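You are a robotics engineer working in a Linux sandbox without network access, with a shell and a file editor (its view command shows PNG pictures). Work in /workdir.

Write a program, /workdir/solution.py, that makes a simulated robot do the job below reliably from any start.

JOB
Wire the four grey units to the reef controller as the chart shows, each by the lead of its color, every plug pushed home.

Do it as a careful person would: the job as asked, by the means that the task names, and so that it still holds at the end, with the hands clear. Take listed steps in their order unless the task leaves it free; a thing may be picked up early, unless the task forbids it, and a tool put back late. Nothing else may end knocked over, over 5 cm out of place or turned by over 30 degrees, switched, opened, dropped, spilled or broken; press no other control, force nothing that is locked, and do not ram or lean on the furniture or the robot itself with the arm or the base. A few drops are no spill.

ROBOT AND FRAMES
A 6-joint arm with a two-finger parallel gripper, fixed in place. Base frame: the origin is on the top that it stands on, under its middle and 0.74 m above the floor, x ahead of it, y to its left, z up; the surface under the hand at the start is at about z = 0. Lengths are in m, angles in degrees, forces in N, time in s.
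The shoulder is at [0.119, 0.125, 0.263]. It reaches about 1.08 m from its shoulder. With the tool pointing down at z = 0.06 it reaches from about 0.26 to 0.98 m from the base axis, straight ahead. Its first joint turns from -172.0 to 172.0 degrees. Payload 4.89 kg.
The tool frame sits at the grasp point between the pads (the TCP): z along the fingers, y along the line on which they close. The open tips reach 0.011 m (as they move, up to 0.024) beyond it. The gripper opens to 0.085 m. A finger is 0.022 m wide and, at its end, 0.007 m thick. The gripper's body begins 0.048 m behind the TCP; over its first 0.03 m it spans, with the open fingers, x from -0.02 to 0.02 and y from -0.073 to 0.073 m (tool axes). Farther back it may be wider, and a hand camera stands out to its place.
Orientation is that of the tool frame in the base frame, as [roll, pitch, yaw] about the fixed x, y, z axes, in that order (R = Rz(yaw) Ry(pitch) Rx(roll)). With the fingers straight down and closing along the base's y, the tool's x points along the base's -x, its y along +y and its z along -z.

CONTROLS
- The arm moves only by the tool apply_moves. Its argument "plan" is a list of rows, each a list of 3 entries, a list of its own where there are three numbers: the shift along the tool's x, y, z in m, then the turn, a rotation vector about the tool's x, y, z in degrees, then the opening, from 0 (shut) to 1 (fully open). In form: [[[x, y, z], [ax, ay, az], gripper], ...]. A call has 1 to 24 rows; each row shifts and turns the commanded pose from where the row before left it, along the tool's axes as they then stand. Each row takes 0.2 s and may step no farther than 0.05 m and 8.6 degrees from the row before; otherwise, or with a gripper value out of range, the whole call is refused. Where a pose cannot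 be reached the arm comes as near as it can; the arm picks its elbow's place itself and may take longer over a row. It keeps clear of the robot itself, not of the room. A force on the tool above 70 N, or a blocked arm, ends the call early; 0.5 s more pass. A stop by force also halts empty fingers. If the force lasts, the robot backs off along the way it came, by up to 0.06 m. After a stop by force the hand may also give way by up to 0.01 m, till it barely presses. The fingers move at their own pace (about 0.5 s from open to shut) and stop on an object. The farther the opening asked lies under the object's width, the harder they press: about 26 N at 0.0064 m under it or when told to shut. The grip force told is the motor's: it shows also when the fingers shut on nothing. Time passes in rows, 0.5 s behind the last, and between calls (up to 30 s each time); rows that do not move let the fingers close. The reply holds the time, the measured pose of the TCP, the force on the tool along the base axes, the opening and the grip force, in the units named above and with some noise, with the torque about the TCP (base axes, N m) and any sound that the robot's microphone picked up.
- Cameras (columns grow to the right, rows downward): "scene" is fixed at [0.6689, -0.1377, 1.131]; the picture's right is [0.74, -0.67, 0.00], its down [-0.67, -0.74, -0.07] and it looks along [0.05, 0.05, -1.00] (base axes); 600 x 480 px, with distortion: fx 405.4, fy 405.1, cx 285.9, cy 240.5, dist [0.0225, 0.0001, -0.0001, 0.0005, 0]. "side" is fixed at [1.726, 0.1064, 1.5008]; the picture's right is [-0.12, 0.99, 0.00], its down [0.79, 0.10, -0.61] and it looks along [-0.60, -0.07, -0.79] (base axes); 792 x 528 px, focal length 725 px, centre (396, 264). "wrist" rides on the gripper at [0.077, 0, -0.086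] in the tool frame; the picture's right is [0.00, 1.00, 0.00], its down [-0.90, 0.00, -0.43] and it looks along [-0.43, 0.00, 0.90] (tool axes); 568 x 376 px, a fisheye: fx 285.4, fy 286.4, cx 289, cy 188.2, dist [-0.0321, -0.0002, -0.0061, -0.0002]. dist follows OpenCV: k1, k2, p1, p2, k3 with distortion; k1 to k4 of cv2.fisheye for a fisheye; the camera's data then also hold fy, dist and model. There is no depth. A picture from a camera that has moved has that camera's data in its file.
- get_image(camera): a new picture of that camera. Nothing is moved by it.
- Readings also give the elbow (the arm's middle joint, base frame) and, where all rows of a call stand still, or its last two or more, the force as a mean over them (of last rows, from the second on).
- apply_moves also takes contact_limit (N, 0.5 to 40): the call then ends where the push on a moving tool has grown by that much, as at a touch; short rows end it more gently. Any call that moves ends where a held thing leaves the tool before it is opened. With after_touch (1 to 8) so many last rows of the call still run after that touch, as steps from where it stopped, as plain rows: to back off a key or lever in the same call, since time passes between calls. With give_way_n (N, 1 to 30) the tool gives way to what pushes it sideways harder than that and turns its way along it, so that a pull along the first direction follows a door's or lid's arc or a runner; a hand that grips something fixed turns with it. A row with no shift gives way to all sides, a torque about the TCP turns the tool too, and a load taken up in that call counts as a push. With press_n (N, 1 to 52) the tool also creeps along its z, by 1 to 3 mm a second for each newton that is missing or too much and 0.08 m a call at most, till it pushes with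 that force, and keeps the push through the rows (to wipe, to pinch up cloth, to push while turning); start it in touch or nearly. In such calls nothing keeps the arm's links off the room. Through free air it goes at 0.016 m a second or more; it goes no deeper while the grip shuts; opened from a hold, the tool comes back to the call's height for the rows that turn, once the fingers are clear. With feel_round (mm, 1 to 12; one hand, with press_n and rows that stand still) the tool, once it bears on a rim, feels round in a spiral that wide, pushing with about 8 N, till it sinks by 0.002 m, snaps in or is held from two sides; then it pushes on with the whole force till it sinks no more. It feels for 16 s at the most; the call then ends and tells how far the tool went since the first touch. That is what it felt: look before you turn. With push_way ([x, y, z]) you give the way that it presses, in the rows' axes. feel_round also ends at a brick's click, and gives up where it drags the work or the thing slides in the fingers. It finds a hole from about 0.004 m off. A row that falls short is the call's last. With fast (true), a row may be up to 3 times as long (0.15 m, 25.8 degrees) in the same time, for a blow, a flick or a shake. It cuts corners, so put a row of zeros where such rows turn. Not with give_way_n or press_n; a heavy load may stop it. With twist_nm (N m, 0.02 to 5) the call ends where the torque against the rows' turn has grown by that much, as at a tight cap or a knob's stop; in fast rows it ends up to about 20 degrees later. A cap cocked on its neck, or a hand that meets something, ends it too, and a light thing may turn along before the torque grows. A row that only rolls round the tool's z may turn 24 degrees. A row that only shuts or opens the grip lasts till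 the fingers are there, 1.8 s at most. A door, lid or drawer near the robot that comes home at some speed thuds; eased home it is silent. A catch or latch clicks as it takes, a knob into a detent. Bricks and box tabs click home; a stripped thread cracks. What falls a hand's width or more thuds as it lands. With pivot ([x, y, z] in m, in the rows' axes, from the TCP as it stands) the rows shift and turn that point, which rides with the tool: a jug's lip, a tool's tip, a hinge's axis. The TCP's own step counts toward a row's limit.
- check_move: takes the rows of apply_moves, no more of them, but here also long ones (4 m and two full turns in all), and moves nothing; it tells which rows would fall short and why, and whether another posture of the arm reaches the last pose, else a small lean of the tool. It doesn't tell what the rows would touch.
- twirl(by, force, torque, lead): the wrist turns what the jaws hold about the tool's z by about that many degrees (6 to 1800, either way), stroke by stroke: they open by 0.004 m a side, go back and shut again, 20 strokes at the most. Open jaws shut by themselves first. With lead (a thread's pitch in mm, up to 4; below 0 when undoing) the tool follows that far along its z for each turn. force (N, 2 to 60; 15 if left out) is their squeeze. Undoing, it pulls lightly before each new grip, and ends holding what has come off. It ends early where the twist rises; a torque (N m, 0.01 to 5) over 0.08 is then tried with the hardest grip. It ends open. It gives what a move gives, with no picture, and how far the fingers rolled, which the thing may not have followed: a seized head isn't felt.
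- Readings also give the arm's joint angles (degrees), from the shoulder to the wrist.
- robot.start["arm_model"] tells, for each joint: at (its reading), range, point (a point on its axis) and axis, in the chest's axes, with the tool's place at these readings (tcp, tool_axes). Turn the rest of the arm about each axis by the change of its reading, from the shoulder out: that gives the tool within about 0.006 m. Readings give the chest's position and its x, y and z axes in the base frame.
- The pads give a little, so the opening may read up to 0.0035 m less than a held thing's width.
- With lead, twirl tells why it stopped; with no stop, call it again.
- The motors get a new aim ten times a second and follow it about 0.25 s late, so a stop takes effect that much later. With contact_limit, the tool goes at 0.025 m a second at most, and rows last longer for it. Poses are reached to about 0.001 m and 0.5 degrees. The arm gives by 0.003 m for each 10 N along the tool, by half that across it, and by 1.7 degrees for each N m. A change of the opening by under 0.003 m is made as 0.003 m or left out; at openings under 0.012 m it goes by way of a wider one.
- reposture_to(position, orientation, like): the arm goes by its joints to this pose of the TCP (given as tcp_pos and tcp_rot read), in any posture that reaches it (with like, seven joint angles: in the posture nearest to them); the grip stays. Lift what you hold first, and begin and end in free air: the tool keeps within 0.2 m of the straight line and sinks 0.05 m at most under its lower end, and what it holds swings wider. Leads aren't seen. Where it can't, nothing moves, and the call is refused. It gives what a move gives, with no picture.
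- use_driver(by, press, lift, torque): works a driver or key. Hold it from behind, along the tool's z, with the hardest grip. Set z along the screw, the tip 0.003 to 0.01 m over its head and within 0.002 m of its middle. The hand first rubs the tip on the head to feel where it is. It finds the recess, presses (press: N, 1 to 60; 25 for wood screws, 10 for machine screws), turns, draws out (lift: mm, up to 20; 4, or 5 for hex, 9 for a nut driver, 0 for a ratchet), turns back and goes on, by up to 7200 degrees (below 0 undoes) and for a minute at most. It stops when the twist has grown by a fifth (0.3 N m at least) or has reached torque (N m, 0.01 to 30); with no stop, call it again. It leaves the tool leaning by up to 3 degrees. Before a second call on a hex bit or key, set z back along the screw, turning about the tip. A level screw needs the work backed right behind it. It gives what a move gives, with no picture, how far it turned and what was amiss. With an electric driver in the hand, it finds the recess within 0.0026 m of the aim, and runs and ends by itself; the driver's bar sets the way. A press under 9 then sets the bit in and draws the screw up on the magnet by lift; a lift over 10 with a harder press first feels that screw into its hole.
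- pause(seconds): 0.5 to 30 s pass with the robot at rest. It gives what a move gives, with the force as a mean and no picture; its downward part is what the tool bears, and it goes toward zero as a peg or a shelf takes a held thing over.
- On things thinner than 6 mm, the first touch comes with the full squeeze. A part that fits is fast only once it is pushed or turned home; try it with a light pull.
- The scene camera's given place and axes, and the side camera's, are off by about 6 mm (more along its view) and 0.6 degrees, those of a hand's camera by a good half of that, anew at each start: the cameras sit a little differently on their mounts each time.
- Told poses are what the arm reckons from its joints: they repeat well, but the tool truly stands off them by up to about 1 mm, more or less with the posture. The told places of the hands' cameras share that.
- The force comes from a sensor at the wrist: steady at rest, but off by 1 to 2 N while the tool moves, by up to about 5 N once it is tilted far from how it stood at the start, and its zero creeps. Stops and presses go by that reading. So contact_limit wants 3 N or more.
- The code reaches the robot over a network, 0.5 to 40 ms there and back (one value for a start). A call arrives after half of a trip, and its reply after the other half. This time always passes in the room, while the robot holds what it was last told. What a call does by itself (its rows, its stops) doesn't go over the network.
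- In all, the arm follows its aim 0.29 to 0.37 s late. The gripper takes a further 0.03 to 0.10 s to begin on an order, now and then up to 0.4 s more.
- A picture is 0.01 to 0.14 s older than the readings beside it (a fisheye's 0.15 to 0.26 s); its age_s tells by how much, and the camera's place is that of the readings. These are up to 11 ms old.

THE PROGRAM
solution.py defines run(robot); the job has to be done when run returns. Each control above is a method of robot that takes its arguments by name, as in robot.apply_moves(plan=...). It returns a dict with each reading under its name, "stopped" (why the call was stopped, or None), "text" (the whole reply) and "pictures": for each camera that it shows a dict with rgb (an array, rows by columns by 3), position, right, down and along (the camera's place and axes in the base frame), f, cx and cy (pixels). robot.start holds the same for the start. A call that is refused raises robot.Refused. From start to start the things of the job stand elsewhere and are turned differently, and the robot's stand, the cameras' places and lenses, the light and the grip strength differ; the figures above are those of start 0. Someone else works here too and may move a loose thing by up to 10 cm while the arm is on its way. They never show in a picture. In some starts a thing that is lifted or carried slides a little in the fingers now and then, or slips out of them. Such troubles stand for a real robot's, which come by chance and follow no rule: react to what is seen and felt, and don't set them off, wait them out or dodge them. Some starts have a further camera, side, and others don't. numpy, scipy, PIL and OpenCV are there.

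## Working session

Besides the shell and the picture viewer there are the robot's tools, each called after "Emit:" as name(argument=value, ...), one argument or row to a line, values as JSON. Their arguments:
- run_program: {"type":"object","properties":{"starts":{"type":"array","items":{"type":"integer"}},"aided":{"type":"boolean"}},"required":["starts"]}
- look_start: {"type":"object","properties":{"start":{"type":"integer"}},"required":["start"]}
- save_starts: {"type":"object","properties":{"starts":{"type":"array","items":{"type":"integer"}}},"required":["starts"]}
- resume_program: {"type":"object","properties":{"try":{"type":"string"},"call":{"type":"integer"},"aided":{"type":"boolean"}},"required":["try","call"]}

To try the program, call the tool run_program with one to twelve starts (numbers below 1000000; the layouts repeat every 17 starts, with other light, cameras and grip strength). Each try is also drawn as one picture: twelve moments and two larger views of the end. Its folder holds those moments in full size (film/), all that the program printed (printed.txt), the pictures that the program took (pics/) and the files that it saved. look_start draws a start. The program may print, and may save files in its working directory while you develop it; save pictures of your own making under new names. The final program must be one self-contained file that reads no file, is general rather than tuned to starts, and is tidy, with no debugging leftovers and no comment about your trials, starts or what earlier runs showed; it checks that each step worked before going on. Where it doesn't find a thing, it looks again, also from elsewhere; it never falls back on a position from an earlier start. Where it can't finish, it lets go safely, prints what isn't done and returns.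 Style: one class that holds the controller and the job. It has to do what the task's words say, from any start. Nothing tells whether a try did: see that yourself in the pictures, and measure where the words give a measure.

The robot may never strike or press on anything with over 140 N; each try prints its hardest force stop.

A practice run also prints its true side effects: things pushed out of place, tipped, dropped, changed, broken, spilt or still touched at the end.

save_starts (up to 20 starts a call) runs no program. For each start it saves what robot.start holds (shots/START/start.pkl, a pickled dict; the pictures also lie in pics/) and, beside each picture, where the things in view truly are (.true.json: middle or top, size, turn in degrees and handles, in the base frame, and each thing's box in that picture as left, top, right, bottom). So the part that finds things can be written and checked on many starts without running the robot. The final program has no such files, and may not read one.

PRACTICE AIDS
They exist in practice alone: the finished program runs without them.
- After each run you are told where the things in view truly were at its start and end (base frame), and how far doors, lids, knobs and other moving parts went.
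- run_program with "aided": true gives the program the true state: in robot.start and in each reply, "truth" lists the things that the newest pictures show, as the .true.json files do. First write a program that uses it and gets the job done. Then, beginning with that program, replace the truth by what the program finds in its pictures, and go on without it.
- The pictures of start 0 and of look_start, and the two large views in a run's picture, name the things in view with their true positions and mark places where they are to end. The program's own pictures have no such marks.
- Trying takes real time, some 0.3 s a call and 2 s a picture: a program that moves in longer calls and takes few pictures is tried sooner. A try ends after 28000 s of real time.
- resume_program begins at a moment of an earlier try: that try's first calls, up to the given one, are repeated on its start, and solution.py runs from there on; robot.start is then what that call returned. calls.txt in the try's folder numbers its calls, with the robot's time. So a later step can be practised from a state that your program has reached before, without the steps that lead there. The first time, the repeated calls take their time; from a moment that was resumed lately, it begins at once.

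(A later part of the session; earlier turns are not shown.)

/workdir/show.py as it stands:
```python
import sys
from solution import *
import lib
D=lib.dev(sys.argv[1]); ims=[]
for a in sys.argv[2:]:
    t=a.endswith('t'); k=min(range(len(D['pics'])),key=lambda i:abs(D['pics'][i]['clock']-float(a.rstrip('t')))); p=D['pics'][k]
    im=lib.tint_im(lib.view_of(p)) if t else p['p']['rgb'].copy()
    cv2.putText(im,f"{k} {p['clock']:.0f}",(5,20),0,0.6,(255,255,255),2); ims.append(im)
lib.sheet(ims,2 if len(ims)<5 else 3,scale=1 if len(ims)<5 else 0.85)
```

Emit:
run_program(
  starts=[2,3,4,5,8,9,10,11,14,15,16],
  aided=true,
)

```text
start 2: the program ran to its end; ended at 558 s after 341 calls; force stops 0; side effects: none; picture: runs/014_start2/film.png
truly, at the start (base frame, m): red control lead middle [0.29, -0.246, 0.005]; red plug middle [0.185, -0.134, 0.007], turned 8.0 degrees; red plug middle [0.324, -0.115, 0.007], turned 8.0 degrees; blue control lead middle [0.802, 0.252, 0.003]; blue plug middle [0.702, 0.306, 0.007], turned 48.0 degrees; blue plug middle [0.738, 0.346, 0.007], turned 48.0 degrees; green control lead middle [0.3, -0.278, 0.003]; green plug middle [0.202, -0.227, 0.007], turned 48.0 degrees; green plug middle [0.238, -0.186, 0.007], turned 48.0 degrees; yellow control lead middle [0.839, 0.208, 0.003]; yellow plug middle [0.699, 0.237, 0.007], turned 49.0 degrees; yellow plug middle [0.791, 0.343, 0.007], turned 49.0 degrees; wiring chart middle [0.39, 0.209, 0.133], turned 28.0 degrees
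truly, at the end (base frame, m): red control lead middle [0.594, -0.229, 0.018]; red plug middle [0.428, -0.227, 0.042], turned 45.0 degrees; red plug middle [0.567, -0.088, 0.042], turned 45.0 degrees; blue control lead middle [0.623, -0.167, 0.021]; blue plug middle [0.484, -0.17, 0.042], turned 45.0 degrees; blue plug middle [0.626, -0.028, 0.042], turned 45.0 degrees; green control lead middle [0.676, -0.115, 0.023]; green plug middle [0.538, -0.118, 0.042], turned 45.0 degrees; green plug middle [0.681, 0.024, 0.042], turned 45.0 degrees; yellow control lead middle [0.747, -0.075, 0.016]; yellow plug middle [0.598, -0.059, 0.042], turned 45.0 degrees; yellow plug middle [0.737, 0.08, 0.041], turned 45.0 degrees; wiring chart middle [0.387, 0.216, 0.133], turned 28.0 degrees

start 3: the program ran to its end; ended at 732 s after 463 calls; force stops 0; side effects: none; picture: runs/014_start3/film.png
truly, at the start (base frame, m): red control lead middle [0.328, -0.302, 0.003]; red plug middle [0.183, -0.281, 0.007], turned 51.0 degrees; red plug middle [0.27, -0.171, 0.007], turned 53.0 degrees; blue control lead middle [0.883, 0.214, 0.005]; blue plug middle [0.764, 0.225, 0.007], turned 76.0 degrees; blue plug middle [0.792, 0.268, 0.007], turned 80.0 degrees; green control lead middle [0.287, -0.199, 0.004]; green plug middle [0.191, -0.148, 0.007], turned 49.0 degrees; green plug middle [0.222, -0.109, 0.007], turned 47.0 degrees; yellow control lead middle [0.804, 0.246, 0.003]; yellow plug middle [0.662, 0.261, 0.007], turned 55.0 degrees; yellow plug middle [0.742, 0.375, 0.007], turned 55.0 degrees; wiring chart middle [0.338, 0.28, 0.133], turned 62.0 degrees
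truly, at the end (base frame, m): red control lead middle [0.541, -0.212, 0.022]; red plug middle [0.531, -0.052, 0.042], turned 45.0 degrees; red plug middle [0.393, -0.192, 0.042], turned -135.0 degrees; blue control lead middle [0.587, -0.131, 0.02]; blue plug middle [0.449, -0.135, 0.042], turned 45.0 degrees; blue plug middle [0.59, 0.007, 0.042], turned 45.0 degrees; green control lead middle [0.641, -0.079, 0.024]; green plug middle [0.504, -0.084, 0.042], turned -57.0 degrees; green plug middle [0.646, 0.058, 0.042], turned 45.0 degrees; yellow control lead middle [0.713, -0.041, 0.017]; yellow plug middle [0.563, -0.024, 0.042], turned 45.0 degrees; yellow plug middle [0.702, 0.115, 0.042], turned 45.0 degrees; wiring chart middle [0.341, 0.289, 0.133], turned 62.0 degrees

start 4: the program ran to its end; ended at 649 s after 415 calls; force stops 0; side effects: none; picture: runs/014_start4/film.png
truly, at the start (base frame, m): red control lead middle [0.423, -0.738, 0.003]; red plug middle [0.286, -0.783, 0.007], turned 79.0 degrees; red plug middle [0.312, -0.645, 0.007], turned 79.0 degrees; blue control lead middle [0.327, 0.018, 0.003]; blue plug middle [0.241, -0.056, 0.007], turned 117.0 degrees; blue plug middle [0.217, -0.008, 0.007], turned 117.0 degrees; green control lead middle [0.299, -0.663, 0.003]; green plug middle [0.211, -0.646, 0.007], turned 92.0 degrees; green plug middle [0.209, -0.592, 0.007], turned 92.0 degrees; yellow control lead middle [0.558, 0.091, 0.003]; yellow plug middle [0.472, -0.024, 0.007], turned 114.0 degrees; yellow plug middle [0.416, 0.105, 0.007], turned 114.0 degrees; wiring chart middle [0.206, -0.334, 0.133], turned 78.0 degrees
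truly, at the end (base frame, m): red control lead middle [0.582, -0.456, 0.016]; red plug middle [0.462, -0.558, 0.042], turned 90.0 degrees; red plug middle [0.462, -0.361, 0.042], turned 90.0 degrees; blue control lead middle [0.559, -0.377, 0.022]; blue plug middle [0.462, -0.478, 0.042], turned 90.0 degrees; blue plug middle [0.462, -0.277, 0.042], turned 90.0 degrees; green control lead middle [0.553, -0.317, 0.025]; green plug middle [0.464, -0.403, 0.042], turned 90.0 degrees; green plug middle [0.465, -0.202, 0.043], turned 90.0 degrees; yellow control lead middle [0.582, -0.223, 0.016]; yellow plug middle [0.464, -0.319, 0.042], turned 90.0 degrees; yellow plug middle [0.464, -0.122, 0.042], turned 90.0 degrees; wiring chart middle [0.202, -0.335, 0.133], turned 77.0 degrees

start 5: the program ran to its end; ended at 538 s after 341 calls; force stops 0; side effects: none; picture: runs/014_start5/film.png
truly, at the start (base frame, m): red control lead middle [0.423, -0.249, 0.003]; red plug middle [0.278, -0.254, 0.007], turned 63.0 degrees; red plug middle [0.342, -0.129, 0.007], turned 63.0 degrees; blue control lead middle [0.836, 0.348, 0.003]; blue plug middle [0.722, 0.347, 0.007], turned 77.0 degrees; blue plug middle [0.735, 0.4, 0.007], turned 77.0 degrees; green control lead middle [0.316, -0.116, 0.003]; green plug middle [0.268, -0.066, 0.007], turned 75.0 degrees; green plug middle [0.282, -0.014, 0.007], turned 75.0 degrees; yellow control lead middle [0.93, 0.269, 0.003]; yellow plug middle [0.789, 0.29, 0.007], turned 52.0 degrees; yellow plug middle [0.875, 0.401, 0.007], turned 52.0 degrees; wiring chart middle [0.375, 0.256, 0.133], turned 40.0 degrees
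truly, at the end (base frame, m): red control lead middle [0.654, -0.17, 0.017]; red plug middle [0.498, -0.156, 0.042], turned 45.0 degrees; red plug middle [0.638, -0.017, 0.042], turned 45.0 degrees; blue control lead middle [0.693, -0.095, 0.019]; blue plug middle [0.555, -0.099, 0.042], turned 45.0 degrees; blue plug middle [0.697, 0.043, 0.042], turned 45.0 degrees; green control lead middle [0.731, -0.05, 0.027]; green plug middle [0.609, -0.047, 0.042], turned 46.0 degrees; green plug middle [0.751, 0.094, 0.042], turned 45.0 degrees; yellow control lead middle [0.817, -0.007, 0.017]; yellow plug middle [0.669, 0.011, 0.041], turned 45.0 degrees; yellow plug middle [0.808, 0.151, 0.042], turned 45.0 degrees; wiring chart middle [0.376, 0.256, 0.133], turned 40.0 degrees

start 8: the program ran to its end; ended at 576 s after 376 calls; force stops 0; side effects: none; picture: runs/014_start8/film.png
truly, at the start (base frame, m): red control lead middle [0.887, 0.51, 0.003]; red plug middle [0.965, 0.387, 0.007], turned -176.0 degrees; red plug middle [0.825, 0.378, 0.007], turned -176.0 degrees; blue control lead middle [0.128, 0.279, 0.003]; blue plug middle [0.216, 0.207, 0.007], turned -143.0 degrees; blue plug middle [0.173, 0.175, 0.007], turned -143.0 degrees; green control lead middle [0.842, 0.268, 0.003]; green plug middle [0.922, 0.192, 0.007], turned -148.0 degrees; green plug middle [0.876, 0.163, 0.007], turned -148.0 degrees; yellow control lead middle [0.143, 0.541, 0.003]; yellow plug middle [0.222, 0.422, 0.007], turned -176.0 degrees; yellow plug middle [0.082, 0.412, 0.007], turned -176.0 degrees; wiring chart middle [0.543, 0.102, 0.133], turned 173.0 degrees
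truly, at the end (base frame, m): red control lead middle [0.661, 0.583, 0.021]; red plug middle [0.755, 0.463, 0.043], turned -180.0 degrees; red plug middle [0.559, 0.464, 0.042], turned 0.0 degrees; blue control lead middle [0.575, 0.541, 0.023]; blue plug middle [0.475, 0.463, 0.042], turned 179.0 degrees; blue plug middle [0.675, 0.463, 0.042], turned -179.0 degrees; green control lead middle [0.499, 0.56, 0.022]; green plug middle [0.6, 0.466, 0.042], turned -179.0 degrees; green plug middle [0.4, 0.465, 0.042], turned 179.0 degrees; yellow control lead middle [0.414, 0.583, 0.016]; yellow plug middle [0.516, 0.465, 0.042], turned -180.0 degrees; yellow plug middle [0.32, 0.466, 0.042], turned -180.0 degrees

start 9: the program ran to its end; ended at 476 s after 304 calls; force stops 0; side effects: none; picture: runs/014_start9/film.png
truly, at the start (base frame, m): red control lead middle [0.42, -0.34, 0.003]; red plug middle [0.276, -0.322, 0.007], turned 54.0 degrees; red plug middle [0.358, -0.209, 0.007], turned 54.0 degrees; blue control lead middle [0.845, 0.262, 0.003]; blue plug middle [0.752, 0.327, 0.007], turned 43.0 degrees; blue plug middle [0.794, 0.363, 0.007], turned 44.0 degrees; green control lead middle [0.288, -0.293, 0.003]; green plug middle [0.199, -0.22, 0.007], turned 16.0 degrees; green plug middle [0.25, -0.205, 0.007], turned 16.0 degrees; yellow control lead middle [0.877, 0.208, 0.003]; yellow plug middle [0.742, 0.274, 0.007], turned 32.0 degrees; yellow plug middle [0.869, 0.344, 0.007], turned 41.0 degrees; wiring chart middle [0.456, 0.258, 0.133], turned 34.0 degrees
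truly, at the end (base frame, m): red control lead middle [0.613, -0.212, 0.025]; red plug middle [0.602, -0.052, 0.042], turned 45.0 degrees; red plug middle [0.463, -0.191, 0.042], turned -135.0 degrees; blue control lead middle [0.658, -0.131, 0.021]; blue plug middle [0.519, -0.135, 0.042], turned 45.0 degrees; blue plug middle [0.661, 0.008, 0.042], turned 45.0 degrees; green control lead middle [0.704, -0.072, 0.031]; green plug middle [0.717, 0.058, 0.041], turned -55.0 degrees; green plug middle [0.574, -0.083, 0.042], turned 46.0 degrees; yellow control lead middle [0.782, -0.041, 0.016]; yellow plug middle [0.633, -0.024, 0.042], turned 45.0 degrees; yellow plug middle [0.773, 0.115, 0.042], turned 45.0 degrees; wiring chart middle [0.456, 0.258, 0.133], turned 34.0 degrees

start 10: the program ran to its end; ended at 469 s after 300 calls; force stops 0; side effects: none; picture: runs/014_start10/film.png
truly, at the start (base frame, m): red control lead middle [0.459, -0.745, 0.004]; red plug middle [0.32, -0.788, 0.007], turned 79.0 degrees; red plug middle [0.349, -0.651, 0.007], turned 77.0 degrees; blue control lead middle [0.497, -0.001, 0.004]; blue plug middle [0.387, 0.025, 0.007], turned 62.0 degrees; blue plug middle [0.412, 0.074, 0.007], turned 62.0 degrees; green control lead middle [0.392, -0.691, 0.003]; green plug middle [0.292, -0.741, 0.007], turned 103.0 degrees; green plug middle [0.281, -0.688, 0.007], turned 103.0 degrees; yellow control lead middle [0.429, 0.026, 0.003]; yellow plug middle [0.294, -0.02, 0.007], turned 80.0 degrees; yellow plug middle [0.318, 0.118, 0.007], turned 80.0 degrees; wiring chart middle [0.163, -0.442, 0.133], turned 94.0 degrees
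truly, at the end (base frame, m): red control lead middle [0.582, -0.454, 0.017]; red plug middle [0.462, -0.558, 0.042], turned 90.0 degrees; red plug middle [0.462, -0.361, 0.042], turned 90.0 degrees; blue control lead middle [0.558, -0.378, 0.02]; blue plug middle [0.462, -0.478, 0.042], turned 90.0 degrees; blue plug middle [0.462, -0.277, 0.042], turned 90.0 degrees; green control lead middle [0.559, -0.303, 0.023]; green plug middle [0.465, -0.403, 0.042], turned 90.0 degrees; green plug middle [0.466, -0.202, 0.042], turned 90.0 degrees; yellow control lead middle [0.582, -0.222, 0.02]; yellow plug middle [0.465, -0.122, 0.042], turned -90.0 degrees; yellow plug middle [0.464, -0.319, 0.042], turned -90.0 degrees; wiring chart middle [0.163, -0.442, 0.133], turned 94.0 degrees

start 11: the program ran to its end; ended at 594 s after 368 calls; force stops 0; side effects: none; picture: runs/014_start11/film.png
truly, at the start (base frame, m): red control lead middle [0.296, -0.321, 0.004]; red plug middle [0.153, -0.273, 0.007], turned 44.0 degrees; red plug middle [0.262, -0.187, 0.007], turned 48.0 degrees; blue control lead middle [0.736, 0.233, 0.005]; blue plug middle [0.646, 0.309, 0.007], turned 20.0 degrees; blue plug middle [0.697, 0.327, 0.007], turned 19.0 degrees; green control lead middle [0.31, -0.316, 0.004]; green plug middle [0.211, -0.271, 0.007], turned 52.0 degrees; green plug middle [0.242, -0.226, 0.007], turned 47.0 degrees; yellow control lead middle [0.839, 0.224, 0.003]; yellow plug middle [0.697, 0.243, 0.007], turned 53.0 degrees; yellow plug middle [0.781, 0.355, 0.007], turned 53.0 degrees; wiring chart middle [0.394, 0.19, 0.133], turned 58.0 degrees
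truly, at the end (base frame, m): red control lead middle [0.585, -0.239, 0.017]; red plug middle [0.428, -0.227, 0.042], turned 45.0 degrees; red plug middle [0.567, -0.088, 0.042], turned 45.0 degrees; blue control lead middle [0.628, -0.156, 0.021]; blue plug middle [0.484, -0.17, 0.042], turned 45.0 degrees; blue plug middle [0.626, -0.028, 0.042], turned 44.0 degrees; green control lead middle [0.643, -0.047, 0.04]; green plug middle [0.538, -0.118, 0.042], turned 110.0 degrees; green plug middle [0.681, 0.023, 0.041], turned -135.0 degrees; yellow control lead middle [0.747, -0.076, 0.018]; yellow plug middle [0.598, -0.059, 0.042], turned 45.0 degrees; yellow plug middle [0.737, 0.08, 0.042], turned 45.0 degrees; wiring chart middle [0.406, 0.205, 0.133], turned 58.0 degrees

start 14: the program ran to its end; ended at 578 s after 355 calls; force stops 0; side effects: none; picture: runs/014_start14/film.png
truly, at the start (base frame, m): red control lead middle [0.287, -0.303, 0.003]; red plug middle [0.145, -0.273, 0.007], turned 49.0 degrees; red plug middle [0.236, -0.167, 0.007], turned 49.0 degrees; blue control lead middle [0.782, 0.17, 0.005]; blue plug middle [0.741, 0.275, 0.007], turned 9.0 degrees; blue plug middle [0.791, 0.282, 0.007], turned 10.0 degrees; green control lead middle [0.309, -0.107, 0.003]; green plug middle [0.2, -0.102, 0.007], turned 73.0 degrees; green plug middle [0.215, -0.051, 0.007], turned 73.0 degrees; yellow control lead middle [0.831, 0.239, 0.002]; yellow plug middle [0.688, 0.244, 0.007], turned 57.0 degrees; yellow plug middle [0.762, 0.364, 0.007], turned 58.0 degrees; wiring chart middle [0.345, 0.229, 0.133], turned 56.0 degrees
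truly, at the end (base frame, m): red control lead middle [0.574, -0.249, 0.02]; red plug middle [0.567, -0.087, 0.042], turned 45.0 degrees; red plug middle [0.427, -0.226, 0.042], turned -135.0 degrees; blue control lead middle [0.623, -0.167, 0.02]; blue plug middle [0.485, -0.17, 0.042], turned 45.0 degrees; blue plug middle [0.627, -0.029, 0.042], turned 45.0 degrees; green control lead middle [0.676, -0.115, 0.023]; green plug middle [0.538, -0.118, 0.042], turned 45.0 degrees; green plug middle [0.681, 0.023, 0.042], turned 45.0 degrees; yellow control lead middle [0.747, -0.076, 0.017]; yellow plug middle [0.598, -0.059, 0.042], turned 45.0 degrees; yellow plug middle [0.737, 0.08, 0.042], turned 45.0 degrees; wiring chart middle [0.347, 0.234, 0.133], turned 57.0 degrees

start 15: the program ran to its end; ended at 496 s after 311 calls; force stops 0; side effects: none; picture: runs/014_start15/film.png
truly, at the start (base frame, m): red control lead middle [0.402, -0.287, 0.003]; red plug middle [0.269, -0.229, 0.007], turned 38.0 degrees; red plug middle [0.38, -0.144, 0.007], turned 38.0 degrees; blue control lead middle [0.864, 0.408, 0.005]; blue plug middle [0.76, 0.403, 0.007], turned 75.0 degrees; blue plug middle [0.751, 0.432, 0.007], turned 89.0 degrees; green control lead middle [0.256, -0.142, 0.003]; green plug middle [0.177, -0.064, 0.007], turned 31.0 degrees; green plug middle [0.223, -0.036, 0.007], turned 31.0 degrees; yellow control lead middle [0.798, 0.382, 0.003]; yellow plug middle [0.667, 0.441, 0.007], turned 35.0 degrees; yellow plug middle [0.781, 0.523, 0.007], turned 40.0 degrees; wiring chart middle [0.395, 0.309, 0.133], turned 65.0 degrees
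truly, at the end (base frame, m): red control lead middle [0.585, -0.098, 0.018]; red plug middle [0.427, -0.085, 0.042], turned 45.0 degrees; red plug middle [0.567, 0.054, 0.042], turned 45.0 degrees; blue control lead middle [0.622, -0.026, 0.019]; blue plug middle [0.484, -0.028, 0.042], turned 45.0 degrees; blue plug middle [0.627, 0.113, 0.042], turned 45.0 degrees; green control lead middle [0.675, 0.034, 0.028]; green plug middle [0.681, 0.165, 0.043], turned 135.0 degrees; green plug middle [0.539, 0.022, 0.042], turned 46.0 degrees; yellow control lead middle [0.747, 0.065, 0.016]; yellow plug middle [0.599, 0.082, 0.042], turned 45.0 degrees; yellow plug middle [0.737, 0.222, 0.042], turned 45.0 degrees; wiring chart middle [0.395, 0.309, 0.133], turned 65.0 degrees

start 16: the program ran to its end; ended at 597 s after 361 calls; force stops 0; side effects: none; picture: runs/014_start16/film.png
truly, at the start (base frame, m): red control lead middle [0.389, -0.393, 0.003]; red plug middle [0.25, -0.35, 0.007], turned 45.0 degrees; red plug middle [0.352, -0.253, 0.007], turned 44.0 degrees; blue control lead middle [0.755, 0.323, 0.003]; blue plug middle [0.648, 0.359, 0.007], turned 58.0 degrees; blue plug middle [0.677, 0.405, 0.007], turned 58.0 degrees; green control lead middle [0.259, -0.368, 0.003]; green plug middle [0.22, -0.265, 0.007], turned 7.0 degrees; green plug middle [0.273, -0.258, 0.007], turned 7.0 degrees; yellow control lead middle [0.891, 0.148, 0.003]; yellow plug middle [0.753, 0.189, 0.007], turned 44.0 degrees; yellow plug middle [0.854, 0.286, 0.007], turned 44.0 degrees; wiring chart middle [0.368, 0.138, 0.133], turned 55.0 degrees
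truly, at the end (base frame, m): red control lead middle [0.575, -0.249, 0.021]; red plug middle [0.567, -0.088, 0.042], turned 45.0 degrees; red plug middle [0.427, -0.226, 0.042], turned -135.0 degrees; blue control lead middle [0.622, -0.167, 0.02]; blue plug middle [0.484, -0.17, 0.042], turned 45.0 degrees; blue plug middle [0.626, -0.028, 0.042], turned 45.0 degrees; green control lead middle [0.677, -0.116, 0.029]; green plug middle [0.539, -0.119, 0.041], turned 45.0 degrees; green plug middle [0.68, 0.024, 0.042], turned 45.0 degrees; yellow control lead middle [0.756, -0.068, 0.021]; yellow plug middle [0.737, 0.08, 0.042], turned -135.0 degrees; yellow plug middle [0.598, -0.059, 0.042], turned 45.0 degrees; wiring chart middle [0.373, 0.144, 0.133], turned 55.0 degrees
```

```bash
cd /workdir; cat > sb.sh <<'E'
for d in runs/$1_start*; do echo "== $d"; grep -E "SETBACK|stopped|pop|thud|pinch_cord:|FAULT" $d/log.txt | sed -e 's/; the commanded pose[^[]*//' -e 's/the force on the tool changed by as much as was asked/CONTACT/' -e 's/  */ /g' | cut -c1-${2:-170}; done
E
bash sb.sh 014; grep -h inhand runs/014*/log.txt | sed -e 's/.*inhand//' -e 's/np.float64//' -e 's/array//' | tr -d "()[],'" | awk '{if ($2>1.5||$2<-1.5||$3>1.2||$3<-1.2||$4>1.5||$4<-1.5||$6>4||$6<-4) print}'; grep -h inspect: runs/014*/log.txt | awk '{print $5}' | sort -n | sed -n '1p;2p;$p' ; grep -h inspect: runs/014*/log.txt | awk '{print $6}' | sort -n | head -3; grep -h "ch_cord\|chart" runs/014_start{4,11}/log.txt | grep -v picture | cut -c1-150
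```

```text
== runs/014_start10
== runs/014_start11
 586.1 apply: stopped in row 3: CONTACT[] [ 0.3561 0.2229 0.2599 -122.4103 8.102 30.1498] [-1.9, -0.1, 1.2]
== runs/014_start14
== runs/014_start15
 84.1 apply: stopped in row 11: CONTACT[] [ 0.7586 0.433 0.0315 179.4875 7.2 -0.0992] [0.0, -0.2, 0.9]
== runs/014_start16
== runs/014_start2
== runs/014_start3
 284.7 wire_all: SETBACK the plug didn't go home
 293.3 apply: stopped in row 3: CONTACT[] [ 0.6464 -0.0467 0.0343 134.9863 7.9 -0.0991] [-1.1, 0.5, 1.2]
 609.5 apply: stopped in row 11: CONTACT[] [ 0.2101 -0.1663 0.0317 133.1148 16.5002 -0.2876] [-0.9, -0.9, 0.4]
== runs/014_start4
 425.1 wire_all: SETBACK the plug didn't go home
 433.6 apply: stopped in row 3: CONTACT[] [ 0.5478 -0.2776 0.0361 179.8562 26. -0.0899] [-1.0, 0.9, 0.4]
== runs/014_start5
== runs/014_start8
 379.8 apply: stopped in row 13: CONTACT[] [ 0.8305 0.3811 0.0323 -88.5517 -3.0692 -12.183 ] [1.5, 0.4, 1.6]
 382.4 wire_all: SETBACK the red lead wasn't gripped
 424.6 wire_all: SETBACK the fingers lean toward the housing, so the plug needs a new grip
 449.6 wire_all: SETBACK the red lead wasn't gripped
== runs/014_start9
 red  0.4 -0.3 -0.4 tilt -5.0 w 0.0129
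 green  0.2  0.1 -1.7 tilt -7.0 w 0.0129
 blue  1.4 -0.5  0.7 tilt -6.0 w 0.0127
 blue 1.6 0.1 0.4 tilt 0.0 w 0.0133
 yellow  1.7 -0.   0.1 tilt 0.0 w 0.0127
 red  1.6 -0.6  0.9 tilt -3.0 w 0.0127
 red 6.1 0.6 0.4 tilt -3.0 w 0.0127
 green  2.2 -0.6  1.6 tilt 0.0 w 0.0133
 green  2.1 -0.5  0.  tilt 0.0 w 0.0127
 blue  1.1 -0.2  2.2 tilt 0.0 w 0.0128
 yellow  1.6 -0.6  0.5 tilt 0.0 w 0.0128
 red  1.8 -0.   0.6 tilt -6.0 w 0.0128
 red  1.9 -0.6  0.5 tilt 0.0 w 0.0128
 green  1.8 -0.3 -0.6 tilt 1.0 w 0.0128
 green  1.6 -0.3 -0.5 tilt 2.0 w 0.0128
 red 4.7 0.  0.8 tilt 0.0 w 0.0128
 green  0.4 -0.4  0.4 tilt -9.0 w 0.0128
 yellow 0.2 0.1 2.7 tilt -1.0 w 0.0127
 blue  0.9 -0.2  2.  tilt 3.0 w 0.013
 red 4.6 0.1 0.9 tilt 0.0 w 0.013
 green -0.1 -0.3  2.2 tilt 1.0 w 0.0133
 blue -0.1  0.1  1.7 tilt 2.0 w 0.0129
 blue 1.2 0.6 1.8 tilt 1.0 w 0.0129
 green -0.4  0.3  1.8 tilt 3.0 w 0.0133
 yellow  1.  -0.1  0.2 tilt -6.0 w 0.013
 red 5.5 0.6 0.6 tilt -9.0 w 0.0129
 yellow  0.  -0.1  2.2 tilt 1.0 w 0.0128
 green -1.2 -0.1  1.7 tilt -1.0 w 0.0131
 red  4.  -0.9  0.3 tilt 0.0 w 0.0128
-0.4732
-0.2129
1.7763
0.8432
0.8622
0.9194
  63.7 look_at_chart: 0.7711 [ 0.2038 -0.3358 78.1638] [-0.002  0.001 -0.25 ]
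  63.7 read_chart: ((0, 1, 2, 3), (0, 1, 2, 3), (1, 3, 0, 2)) [2.    0.759 0.487]
  44.0 look_at_chart: 0.725 [ 0.3921  0.1924 57.3097] [ 0.    -0.001  0.   ]
  44.0 move_chart: [ 0.3921  0.1924 57.3097] [ 0.4489  0.2487 57.3097]
  50.1 move_chart: [  0.3521   0.218    0.2524 237.3097   8.      30.    ] [  0.4089   0.2744   0.2524 237.3097   8.      30.    ]
  71.7 look_at_chart: 0.725 [ 0.446   0.2511 57.2897] [-0.003  0.002  0.   ]
 109.4 look_at_chart: 0.7634 [ 0.445   0.2481 57.2897] [-0.001 -0.003  0.   ]
 109.4 read_chart: ((0, 1, 2, 3), (0, 1, 2, 3), (1, 3, 0, 2)) [2.     0.8286 0.5025]
 566.8 look_at_chart: 0.764 [ 0.445   0.2481 57.2897] [0. 0. 0.]
 566.8 move_chart: [ 0.445   0.2481 57.2897] [ 0.3963  0.1967 57.3082]
 573.0 move_chart: [  0.405    0.2738   0.2524 237.2897   8.      30.    ] [  0.3563   0.2224   0.2524 237.3082   8.      30.    ]
 594.3 look_at_chart: 0.7665 [ 0.4041  0.2052 57.5897] [0.008 0.008 0.   ]
```

```bash
cd /workdir && w(){ awk -v a=$2 -v b=$3 '$1>=a && $1<=b' runs/$1/log.txt | grep -v picture | sed -e 's/  */ /g' | cut -c1-150; }; w 014_start3 200 262; echo; w 014_start4 335 405; echo; w 014_start8 360 475 | grep -v push_home; python show.py 014_start8 372 392 441 461
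```

```text
 201.2 push_home: -5.8 [ 1.1753 -42.2838 -14. ] [-0.9263 -0.0363 0.02 ]
 202.5 push_home: -5.8 [ 0.6167 -49.0726 -15.4 ] [-0.9404 -0.0222 0.04 ]
 203.8 push_home: -5.9 [ 2.7472 -57.9799 -18. ] [-0.8698 0.0627 0.08 ]
 209.5 push_home: 13.2 [ 0.495 -0.0702 0.7 ] [-0.0991 0.0565 0.01 ]
 210.8 push_home: 11.0 [-0.2119 -0.2124 0.1 ] [-0.0919 -0.0496 -0.01 ]
 212.1 push_home: 8.1 [-0.1411 -0.283 0.3 ] [-0.0495 -0.0213 0. ]
 213.4 push_home: 6.0 [-0.0699 -0.7779 0.7 ] [-0.007 -0.0212 -0.02 ]
 214.7 push_home: 5.1 [-0.3478 -5.5865 -0.6 ] [-0.1201 -0.1062 -0.03 ]
 216.0 push_home: 4.9 [ -0.1983 -13.3645 -2.4 ] [-0.3394 -0.0569 -0.01 ]
 217.3 push_home: 4.7 [ -0.6864 -19.9411 -4.7 ] [-0.5656 -0.0713 0. ]
 218.6 push_home: 4.5 [ -1.5295 -25.1746 -6. ] [-0.8485 -0.0574 0.02 ]
 219.9 push_home: 3.7 [ -0.0366 -32.8805 -7.6 ] [-1.0181 -0.0859 -0.02 ]
 221.2 push_home: 3.1 [ 0.5307 -34.4356 -5.4 ] [-1.1172 -0.0577 -0.02 ]
 222.5 push_home: 1.8 [ -0.8099 -37.1947 -2.3 ] [-1.0889 -0.0011 0.02 ]
 223.8 push_home: -0.1 [ -1.7277 -38.5391 2. ] [-1.0748 0.0413 0.03 ]
 225.1 push_home: -1.5 [ -0.95 -38.4676 5. ] [-1.082 0.0767 0.01 ]
 226.3 push_home: -4.2 [ -3.7082 -37.9755 10. ] [-1.1739 0.0553 0.04 ]
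 227.6 push_home: -5.9 [ -1.3019 -40.0943 10.9 ] [-1.0961 0.0625 0.05 ]
 228.9 push_home: -5.9 [ -0.9424 -45.8215 9.6 ] [-1.089 0.0979 0.06 ]
 230.2 push_home: -6.1 [ -2.5625 -51.8336 7.9 ] [-1.1809 0.0483 0.07 ]
 231.5 push_home: -6.4 [ -0.5022 -61.0946 2.3 ] [-1.379 0.1046 0.11 ]
 237.3 push_home: 12.9 [ 0.1416 -0.1413 -0.2 ] [-0.0495 0.0212 -0.01 ]
 238.6 push_home: 10.3 [-0.4241 -0.1419 -0.2 ] [-0.0494 -0.0778 -0.01 ]
 239.8 push_home: 8.1 [-0.3535 -0.0711 -0.1 ] [-0.0636 -0.0637 -0.02 ]
 241.1 push_home: 5.8 [-0.2827 -0.1417 -0.4 ] [-0.0565 -0.0566 -0.01 ]
 242.4 push_home: 2.8 [-0.4238 -0.4247 0.2 ] [-0.0211 -0.0919 -0.02 ]
 243.7 push_home: 0.1 [0.5657 0.0006 0.6 ] [-0.0849 0.0706 0. ]
 245.0 push_home: -2.2 [0.0706 0.0708 0.2 ] [-0.0848 -0.0142 -0.01 ]
 246.3 push_home: -4.2 [-0.7043 -2.6877 -0.1 ] [-0.1485 0.0069 0.01 ]
 247.6 push_home: -4.5 [ 1.3522 -8.4132 -1.4 ] [-0.311 -0.1417 -0.04 ]
 248.9 push_home: -4.7 [ 1.8533 -14.2816 -3.5 ] [-0.5232 -0.0713 -0.03 ]
 250.2 push_home: -5.2 [ 0.7277 -19.7982 -5.1 ] [-0.7283 -0.0644 -0.03 ]
 251.5 push_home: -5.6 [ 2.1501 -27.7164 -7.7 ] [-0.8414 -0.0787 -0.01 ]
 252.8 push_home: -5.7 [ 0.6018 -34.789 -7.3 ] [-0.8343 -0.114 0.01 ]
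 254.1 push_home: -6.1 [ 0.184 -41.012 -11.8 ] [-1.1031 -0.0153 0.04 ]
 255.3 push_home: -6.2 [ 2.457 -50.9092 -14.4 ] [-1.2516 0.0058 0.05 ]
 256.6 push_home: -6.5 [ 1.2612 -56.9208 -16.5 ] [-1.5061 0.0055 0.08 ]

 336.2 push_home: 1.8 [ 0.1258 -36.9999 -8.8 ] [-0.9001 0.0994 0.07 ]
 337.5 push_home: -1.4 [ -2.476 -34.5017 -6.5 ] [-0.8701 0.1594 0.09 ]
 338.8 push_home: -4.6 [ 0.4211 -30.2997 -4.2 ] [-0.7801 0.1295 0.07 ]
 340.1 push_home: -6.9 [ -2.3765 -33.7017 -5.9 ] [-0.6901 0.1595 0.13 ]
 341.4 push_home: -6.9 [ 1.2281 -40.2992 -5.1 ] [-0.6401 0.1796 0.11 ]
 342.8 push_home: -7.1 [ 1.5345 -49.4989 -7.4 ] [-0.6601 0.1195 0.09 ]
 344.1 push_home: -7.2 [ -1.0608 -56.2008 -12.6 ] [-0.7501 0.0995 0.12 ]
 349.9 push_home: 13.2 [-0.0998 -0.3001 -0.2 ] [-0.1201 0.1199 0.05 ]
 351.2 push_home: 11.1 [ 0.3001 -0.0998 -0.1 ] [-0.1701 0.1799 0.07 ]
 352.6 push_home: 8.1 [ 0.3002 -0.2998 -0.1 ] [-0.1201 0.1799 0.08 ]
 353.9 push_home: 6.1 [ 0.0003 -0.4 0.1 ] [-0.1301 0.1499 0.06 ]
 355.2 push_home: 3.4 [ 0.4002 -0.2997 0. ] [-0.1501 0.1899 0.08 ]
 356.5 push_home: 1.9 [ 0.8015 -2.1994 -0.6 ] [-0.1401 0.1599 0.07 ]
 357.8 push_home: 1.6 [ 0.4064 -9.1997 -2.1 ] [-0.4201 0.1497 0.05 ]
 359.1 push_home: 1.5 [ 1.0102 -14.5993 -3.3 ] [-0.5601 0.1696 0.05 ]
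 360.4 push_home: -0.0 [ 1.6133 -19.0989 0.3 ] [-0.6401 0.1196 0.01 ]
 361.8 push_home: -0.9 [ 2.1152 -21.7985 3.4 ] [-0.66 0.0295 -0.05 ]
 363.1 push_home: -4.1 [ 1.7146 -20.9988 6. ] [-0.6601 0.1195 0.02 ]
 364.4 push_home: -6.5 [ -0.0849 -21.7001 4.8 ] [-0.6501 0.0795 0.1 ]
 365.7 push_home: -6.6 [ 0.3201 -28.8998 3.9 ] [-0.6301 0.1096 0.12 ]
 367.0 push_home: -6.7 [ 0.6243 -34.8996 2.1 ] [-0.66 0.0295 0.1 ]
 368.3 push_home: -6.9 [ 1.63 -43.0989 -0.8 ] [-0.93 0.0294 0.1 ]
 369.6 push_home: -7.0 [ 1.7348 -49.8988 -3.1 ] [-1.0701 0.0893 0.09 ]
 370.9 push_home: -7.5 [ 1.841 -58.7987 -5.1 ] [-1.29 0.0191 0.08 ]
 376.8 push_home: 13.4 [ 0.1003 -0.3999 0. ] [-0.1301 0.1599 0.08 ]
 378.1 push_home: 11.4 [-0.0996 -0.6001 -0.2 ] [-0.1101 0.1499 0.06 ]
 379.4 push_home: 8.2 [-0.2997 -0.4002 0. ] [-0.1401 0.1199 0.04 ]
 380.7 push_home: 6.0 [ 0.0005 -0.7 0.2 ] [-0.1201 0.1399 0.06 ]
 382.0 push_home: 3.9 [-0.0997 -0.5001 0. ] [-0.1401 0.1399 0.06 ]
 383.4 push_home: 0.8 [ 0.0005 -0.7 0.2 ] [-0.1201 0.1599 0.07 ]
 384.7 push_home: -1.0 [-0.0994 -0.8001 0.3 ] [-0.1101 0.1499 0.07 ]
 386.0 push_home: -4.1 [ 0.1005 -0.6999 0.1 ] [-0.1101 0.1599 0.09 ]
 387.3 push_home: -5.7 [-0.1984 -2.3001 -0.3 ] [-0.1901 0.1399 0.06 ]
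 388.6 push_home: -6.1 [ 0.1063 -8.9999 -1.8 ] [-0.4601 0.0997 0.04 ]
 389.9 push_home: -6.6 [ 0.4108 -15.4997 -3.5 ] [-0.5301 0.1296 -0.02 ]
 391.2 push_home: -6.7 [ 0.216 -22.8999 -5.6 ] [-0.6001 0.0996 -0.03 ]
 392.6 push_home: -6.9 [ 0.6224 -32.0996 -7.8 ] [-0.8301 0.1294 -0.02 ]
 393.9 push_home: -7.0 [ 1.4264 -37.899 -9.8 ] [-0.9601 0.1493 -0.03 ]
 395.2 push_home: -7.2 [ 1.6327 -46.8989 -11.9 ] [-1.17 0.0492 -0.07 ]
 396.5 push_home: -7.4 [ 1.1375 -53.7992 -13.6 ] [-1.33 0.0291 -0.09 ]
 402.3 push_home: 13.4 [-0.1997 -0.5001 -0.5 ] [-0.1201 0.1499 0.07 ]
 403.7 push_home: 10.6 [-0.1997 -0.5001 -0.5 ] [-0.1201 0.1399 0.06 ]
 405.0 push_home: 8.4 [-0.0996 -0.6001 -0.4 ] [-0.1001 0.1599 0.07 ]

 367.1 sightings: red [-0.2876 0.0703 0.0066] 3 0.0 5.1209
 367.1 sightings: red [-0.428 0.0612 0.0067] 5 0.0 6.9007
 373.0 measure_plug: red [-0.2873 0.0709 0.0084] [-88.6134 -6.1521 0. ] 0.9391 0.0
 379.8 apply: stopped in row 13: the force on the tool changed by as much as was asked; the commanded pose now lies on the row's line, as far along as
 382.4 pick: red [ 0. 3. -12.] [1.7038 0.4947 8.4266] [ 1.1024 0. 25.367 ] 0.0 [ 0.3 -0.1 8.3]
 382.4 wire_all: SETBACK the red lead wasn't gripped
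 390.6 sightings: red [-0.4277 0.0611 0.0067] 4 0.0 6.8799
 390.6 sightings: red [-0.2872 0.0691 0.0067] 2 0.0 10.0973
 397.9 measure_plug: red [-0.4271 0.0617 0.0064] [-86.0213 -0.5514 0. ] 0.9406 0.0
 405.9 pick: red [ -6. -18. 12.] [0.0361 0.0564 0.7161] [ 1.6392 0. 26.2098] 0.0141 [0.1 0.5 0.4]
 405.9 wire_one_plug: landing -0.218 1.0
 424.6 wire_all: SETBACK the fingers lean toward the housing, so the plug needs a new grip
 436.1 sightings: red [-0.175 -0.0802 0.0069] 33 0.7 1.8427
 436.1 sightings: red [-0.0229 -0.0783 0.0073] 41 0.7 1.391
 441.8 measure_plug: red [-0.0217 -0.0813 0.0241] [310.9064 6.8323 0. ] 0.8291 0.0033
 449.6 pick: red [0. 8. 0.] [ 0.2689 0.176 -0.5447] [ 2.6452 0. 17.6272] 0.0179 [-0.9 -0.1 0.5]
 449.6 wire_all: SETBACK the red lead wasn't gripped
 455.4 sightings: red [-0.1743 -0.0801 0.0069] 33 1.1 2.662
 455.4 sightings: red [-0.0225 -0.0783 0.0073] 41 1.1 7.2073
 463.4 measure_plug: red [-0.1741 -0.0797 0.0074] [302.4704 -0.9333 0. ] 0.9496 0.0
 471.6 pick: red [0. 8. 0.] [-0.705 -0.2052 0.7046] [ 1.6395 -0. 21.3186] 0.0129 [-0.5 -0.1 0.8]
 471.6 wire_one_plug: landing -0.218 1.0
```

View /workdir/v/a.png

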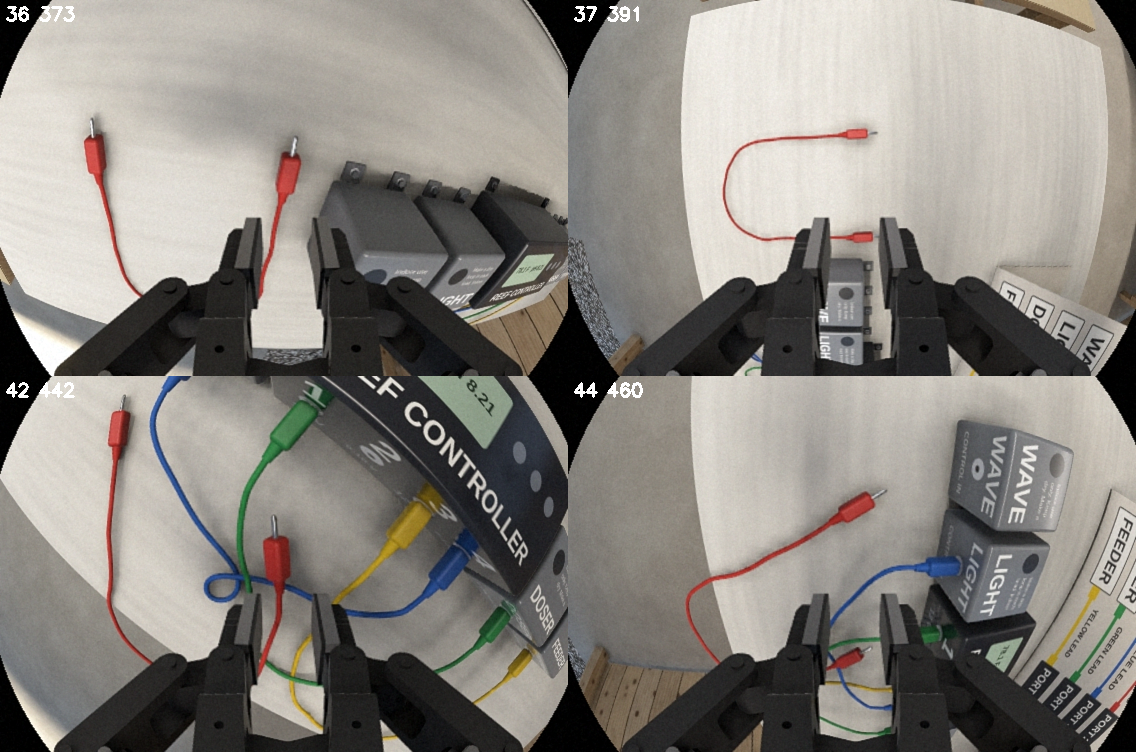

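```bash
cd /workdir && w(){ awk -v a=$2 -v b=$3 '$1>=a && $1<=b' runs/$1/log.txt | grep -v picture | sed -e 's/  */ /g' | cut -c1-130; }; w 014_start3 168 202; w 014_start3 305 340; echo; w 014_start4 295 337; cat > forces.py <<'E'
import sys,glob,re
for d in sorted(glob.glob(f'runs/{sys.argv[1]}_start*')):
    out=[];F=[];prev=None;snap=False;c='?'
    for l in open(d+'/log.txt'):
        m=re.search(r'push_home: (\S+) \[\s*(\S+)\s+(\S+)\s+([^\]\s]+)',l)
        if ' pick:' in l: c=l.split()[2][0]
        if m:
            F.append((float(m[1]),-float(m[3])))
            if snap: out.append(f"{c}{max(f[1] for f in F[-3:]):.0f}@{F[-2][0] if len(F)>1 else 0:.0f}/{F[-1][0]:.0f}"); F=[]; snap=False
        if 'snap' in l: snap=True
    print(d[5:],*out)
E
python forces.py 01[24]
```

```text
 168.3 push_home: 4.4 [ -1.7405 -26.2355 -4.2 ] [-0.6576 0.0205 0.04 ]
 169.6 push_home: 4.2 [ -2.5115 -32.8124 -6.2 ] [-0.7779 0.0416 0.05 ]
 170.9 push_home: 4.0 [ -1.5869 -37.9733 -7.7 ] [-0.7849 0.0204 0.02 ]
 172.2 push_home: 3.8 [ -0.0938 -45.8206 -10.3 ] [-0.8131 -0.0362 0.02 ]
 173.4 push_home: 2.8 [ -1.0071 -51.5492 -11.9 ] [-1.0536 -0.0082 0.05 ]
 174.8 push_home: 0.6 [ -2.3508 -51.3384 -11.2 ] [-1.188 0.0129 0.05 ]
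 176.0 push_home: -1.6 [ -1.7847 -51.7621 -11.1 ] [-1.1527 0.0766 0.06 ]
 177.3 push_home: -6.2 [ -1.082 -47.5187 -8.3 ] [-0.9971 0.0485 0.17 ]
 178.6 push_home: -6.3 [ -2.9844 -54.0968 -10. ] [-1.1032 0.0696 0.27 ]
 184.4 push_home: 13.2 [ 0.0708 -0.0706 -0.2 ] [-0.0848 -0.0142 -0.01 ]
 185.7 push_home: 9.9 [ 0.0709 -0.2121 0. ] [-0.0636 -0.0071 -0.01 ]
 187.0 push_home: 7.8 [-0.1411 -0.283 -0.3 ] [-0.0494 -0.0495 -0.01 ]
 188.3 push_home: 5.6 [ 0.142 -0.5655 0. ] [-0.0212 -0.0071 -0.02 ]
 189.5 push_home: 4.5 [ 0.5714 -5.5148 -1.7 ] [-0.1838 -0.0426 -0.02 ]
 190.8 push_home: 3.7 [-0.3436 -9.5463 -3.3 ] [-0.3818 -0.0004 0.01 ]
 192.1 push_home: 3.6 [ -0.6904 -16.1228 -6.8 ] [-0.5516 0.0136 0.01 ]
 193.4 push_home: -2.5 [ 0.0071 -6.7882 -5. ] [-0.3677 0.0138 0.01 ]
 194.7 push_home: -3.5 [ -0.9775 -12.0218 -5.6 ] [-0.4243 -0.0004 0.03 ]
 196.0 push_home: -4.1 [ -0.3356 -17.3245 -6.6 ] [-0.4808 -0.0571 0. ]
 197.3 push_home: -4.5 [ -0.6125 -22.9816 -8.6 ] [-0.6293 -0.0219 0.02 ]
 198.6 push_home: -5.1 [ 0.384 -29.3445 -10.7 ] [-0.7778 -0.0574 0.01 ]
 199.9 push_home: -5.4 [ 1.9447 -34.1513 -11.9 ] [-0.8414 -0.0221 0.02 ]
 201.2 push_home: -5.8 [ 1.1753 -42.2838 -14. ] [-0.9263 -0.0363 0.02 ]
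 312.2 pick: blue [0. 8. 0.] [-0.0386 0.5502 -0.2871] [-0.0667 -0. 17.6308] 0.013 [0. 0.1 0.3]
 312.2 wire_one_plug: landing -0.138 -1.0
 334.5 plug_in: inhand ('blue', array([ 0.9, -0.2, 2. ]), 'tilt', np.float64(3.0), 'w', 0.013)
 337.4 push_home: 13.9 [ 0.71 -2.8277 1.5 ] [-0.0707 -0.0284 -0.02 ]
 338.6 push_home: 11.5 [-2.1174 -3.8206 3.9 ] [0.099 0.0001 0.06 ]
 339.9 push_home: 10.1 [-3.3173 -5.8724 4.6 ] [-0. 0.0283 0.09 ]

 313.0 plug_in: inhand ('blue', array([-0.1, 0.1, 1.7]), 'tilt', np.float64(2.0), 'w', 0.0129)
 315.9 push_home: 14.1 [ 0.5032 -4.5997 -0.6 ] [-0.2501 0.1098 0.04 ]
 317.2 push_home: 14.0 [ 1.1063 -9.0992 -1.1 ] [-0.3601 0.1797 0.05 ]
 318.5 push_home: 13.7 [ 0.8123 -17.6994 -3.2 ] [-0.6401 0.1396 0.04 ]
 324.4 push_home: 13.3 [-0.5988 -1.7004 -0.5 ] [-0.2001 0.1899 0.09 ]
 325.7 push_home: 10.3 [-1.3982 -2.601 -1.6 ] [-0.2801 0.1998 0.13 ]
 327.0 push_home: 9.5 [-0.8964 -5.2006 -1.7 ] [-0.3001 0.1798 0.11 ]
 328.3 push_home: 7.4 [-2.9951 -7.0021 -5.7 ] [-0.4002 0.2397 0.19 ]
 329.6 push_home: 6.6 [ -0.6916 -12.1005 -4. ] [-0.4301 0.1597 0.12 ]
 330.9 push_home: 6.1 [ -3.5875 -18.0025 -5.2 ] [-0.6601 0.1795 0.14 ]
 332.3 push_home: 5.5 [ -0.6832 -24.1005 -6. ] [-0.7501 0.1495 0.09 ]
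 333.6 push_home: 5.3 [ -0.5763 -34.0004 -9. ] [-0.7101 0.1195 0.09 ]
 334.9 push_home: 4.5 [ 0.0256 -36.8 -9.6 ] [-0.9001 0.1294 0.07 ]
 336.2 push_home: 1.8 [ 0.1258 -36.9999 -8.8 ] [-0.9001 0.0994 0.07 ]
012_start0 b8@3/0 b34@2/-4 y20@4/-0 y12@4/1 r23@3/-1 r34@4/-3 g9@4/1 g15@3/1
012_start1 y15@4/1 y12@2/-0 b18@3/-0 b23@3/-1 r13@2/0 r33@2/-5 g16@4/1 g15@3/-0
012_start12 y16@4/0 y12@4/1 r21@3/0 r29@3/-1 b14@3/1 b15@4/-0 g15@4/1 g18@4/1
012_start3 y8@4/1 y8@3/1 r10@3/1 r13@2/0 g8@4/1 g17@5/1
012_start6 b21@4/0 b9@3/0 y9@3/1 y13@2/-0 r15@2/-0 r23@2/0 g13@2/0 g19@5/1
012_start8 y19@4/0 y19@1/-0 b21@3/-1 b12@1/-1 g20@1/-1 g9@4/1 r17@4/0
014_start10 b9@2/0 b16@2/-0 y11@3/1 y9@3/1 r35@4/-2 r21@4/1 g18@4/1 g11@4/1
014_start11 b20@3/-1 b26@4/-0 y21@4/-0 y18@1/-0 r21@4/0 r11@4/1 g15@2/-0 g22@3/1
014_start14 b21@3/0 b16@4/1 y16@4/-0 y22@4/-0 r19@4/0 r14@2/-0 g21@4/1 g17@4/1
014_start15 b12@4/2 b8@2/0 y11@5/2 y15@4/0 r27@2/-0 r15@2/0 g9@4/1 g11@4/1
014_start16 b13@1/-1 b21@0/-1 y22@3/-1 y17@2/-1 r15@2/0 r15@2/-1 g32@2/-1 g14@3/-0
014_start2 y18@1/0 y17@1/-0 b16@2/-0 b14@2/-0 r11@3/1 r11@4/1 g16@4/0 g8@3/0
014_start3 b52@3/13 b9@3/1 y9@4/1 y10@4/1 r15@2/0 r12@4/2 g16@4/1 g8@4/1
014_start4 y14@2/-0 y18@4/-0 r22@1/-1 r22@4/-0 b9@3/1 b16@1/-1 g11@2/-0 g18@4/0
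014_start5 b30@3/-0 b36@1/-1 y11@3/-0 y15@4/1 r11@4/1 r13@2/0 g22@4/-0 g20@4/-0
014_start8 y19@1/-0 y20@4/1 b24@3/-1 b11@2/-0 g18@4/0 g11@1/-0 r33@1/-2 r22@3/-0
014_start9 y23@4/-0 y11@4/2 b18@4/-0 b31@3/-0 g17@4/-0 g17@4/1 r23@1/-0 r10@3/1
```

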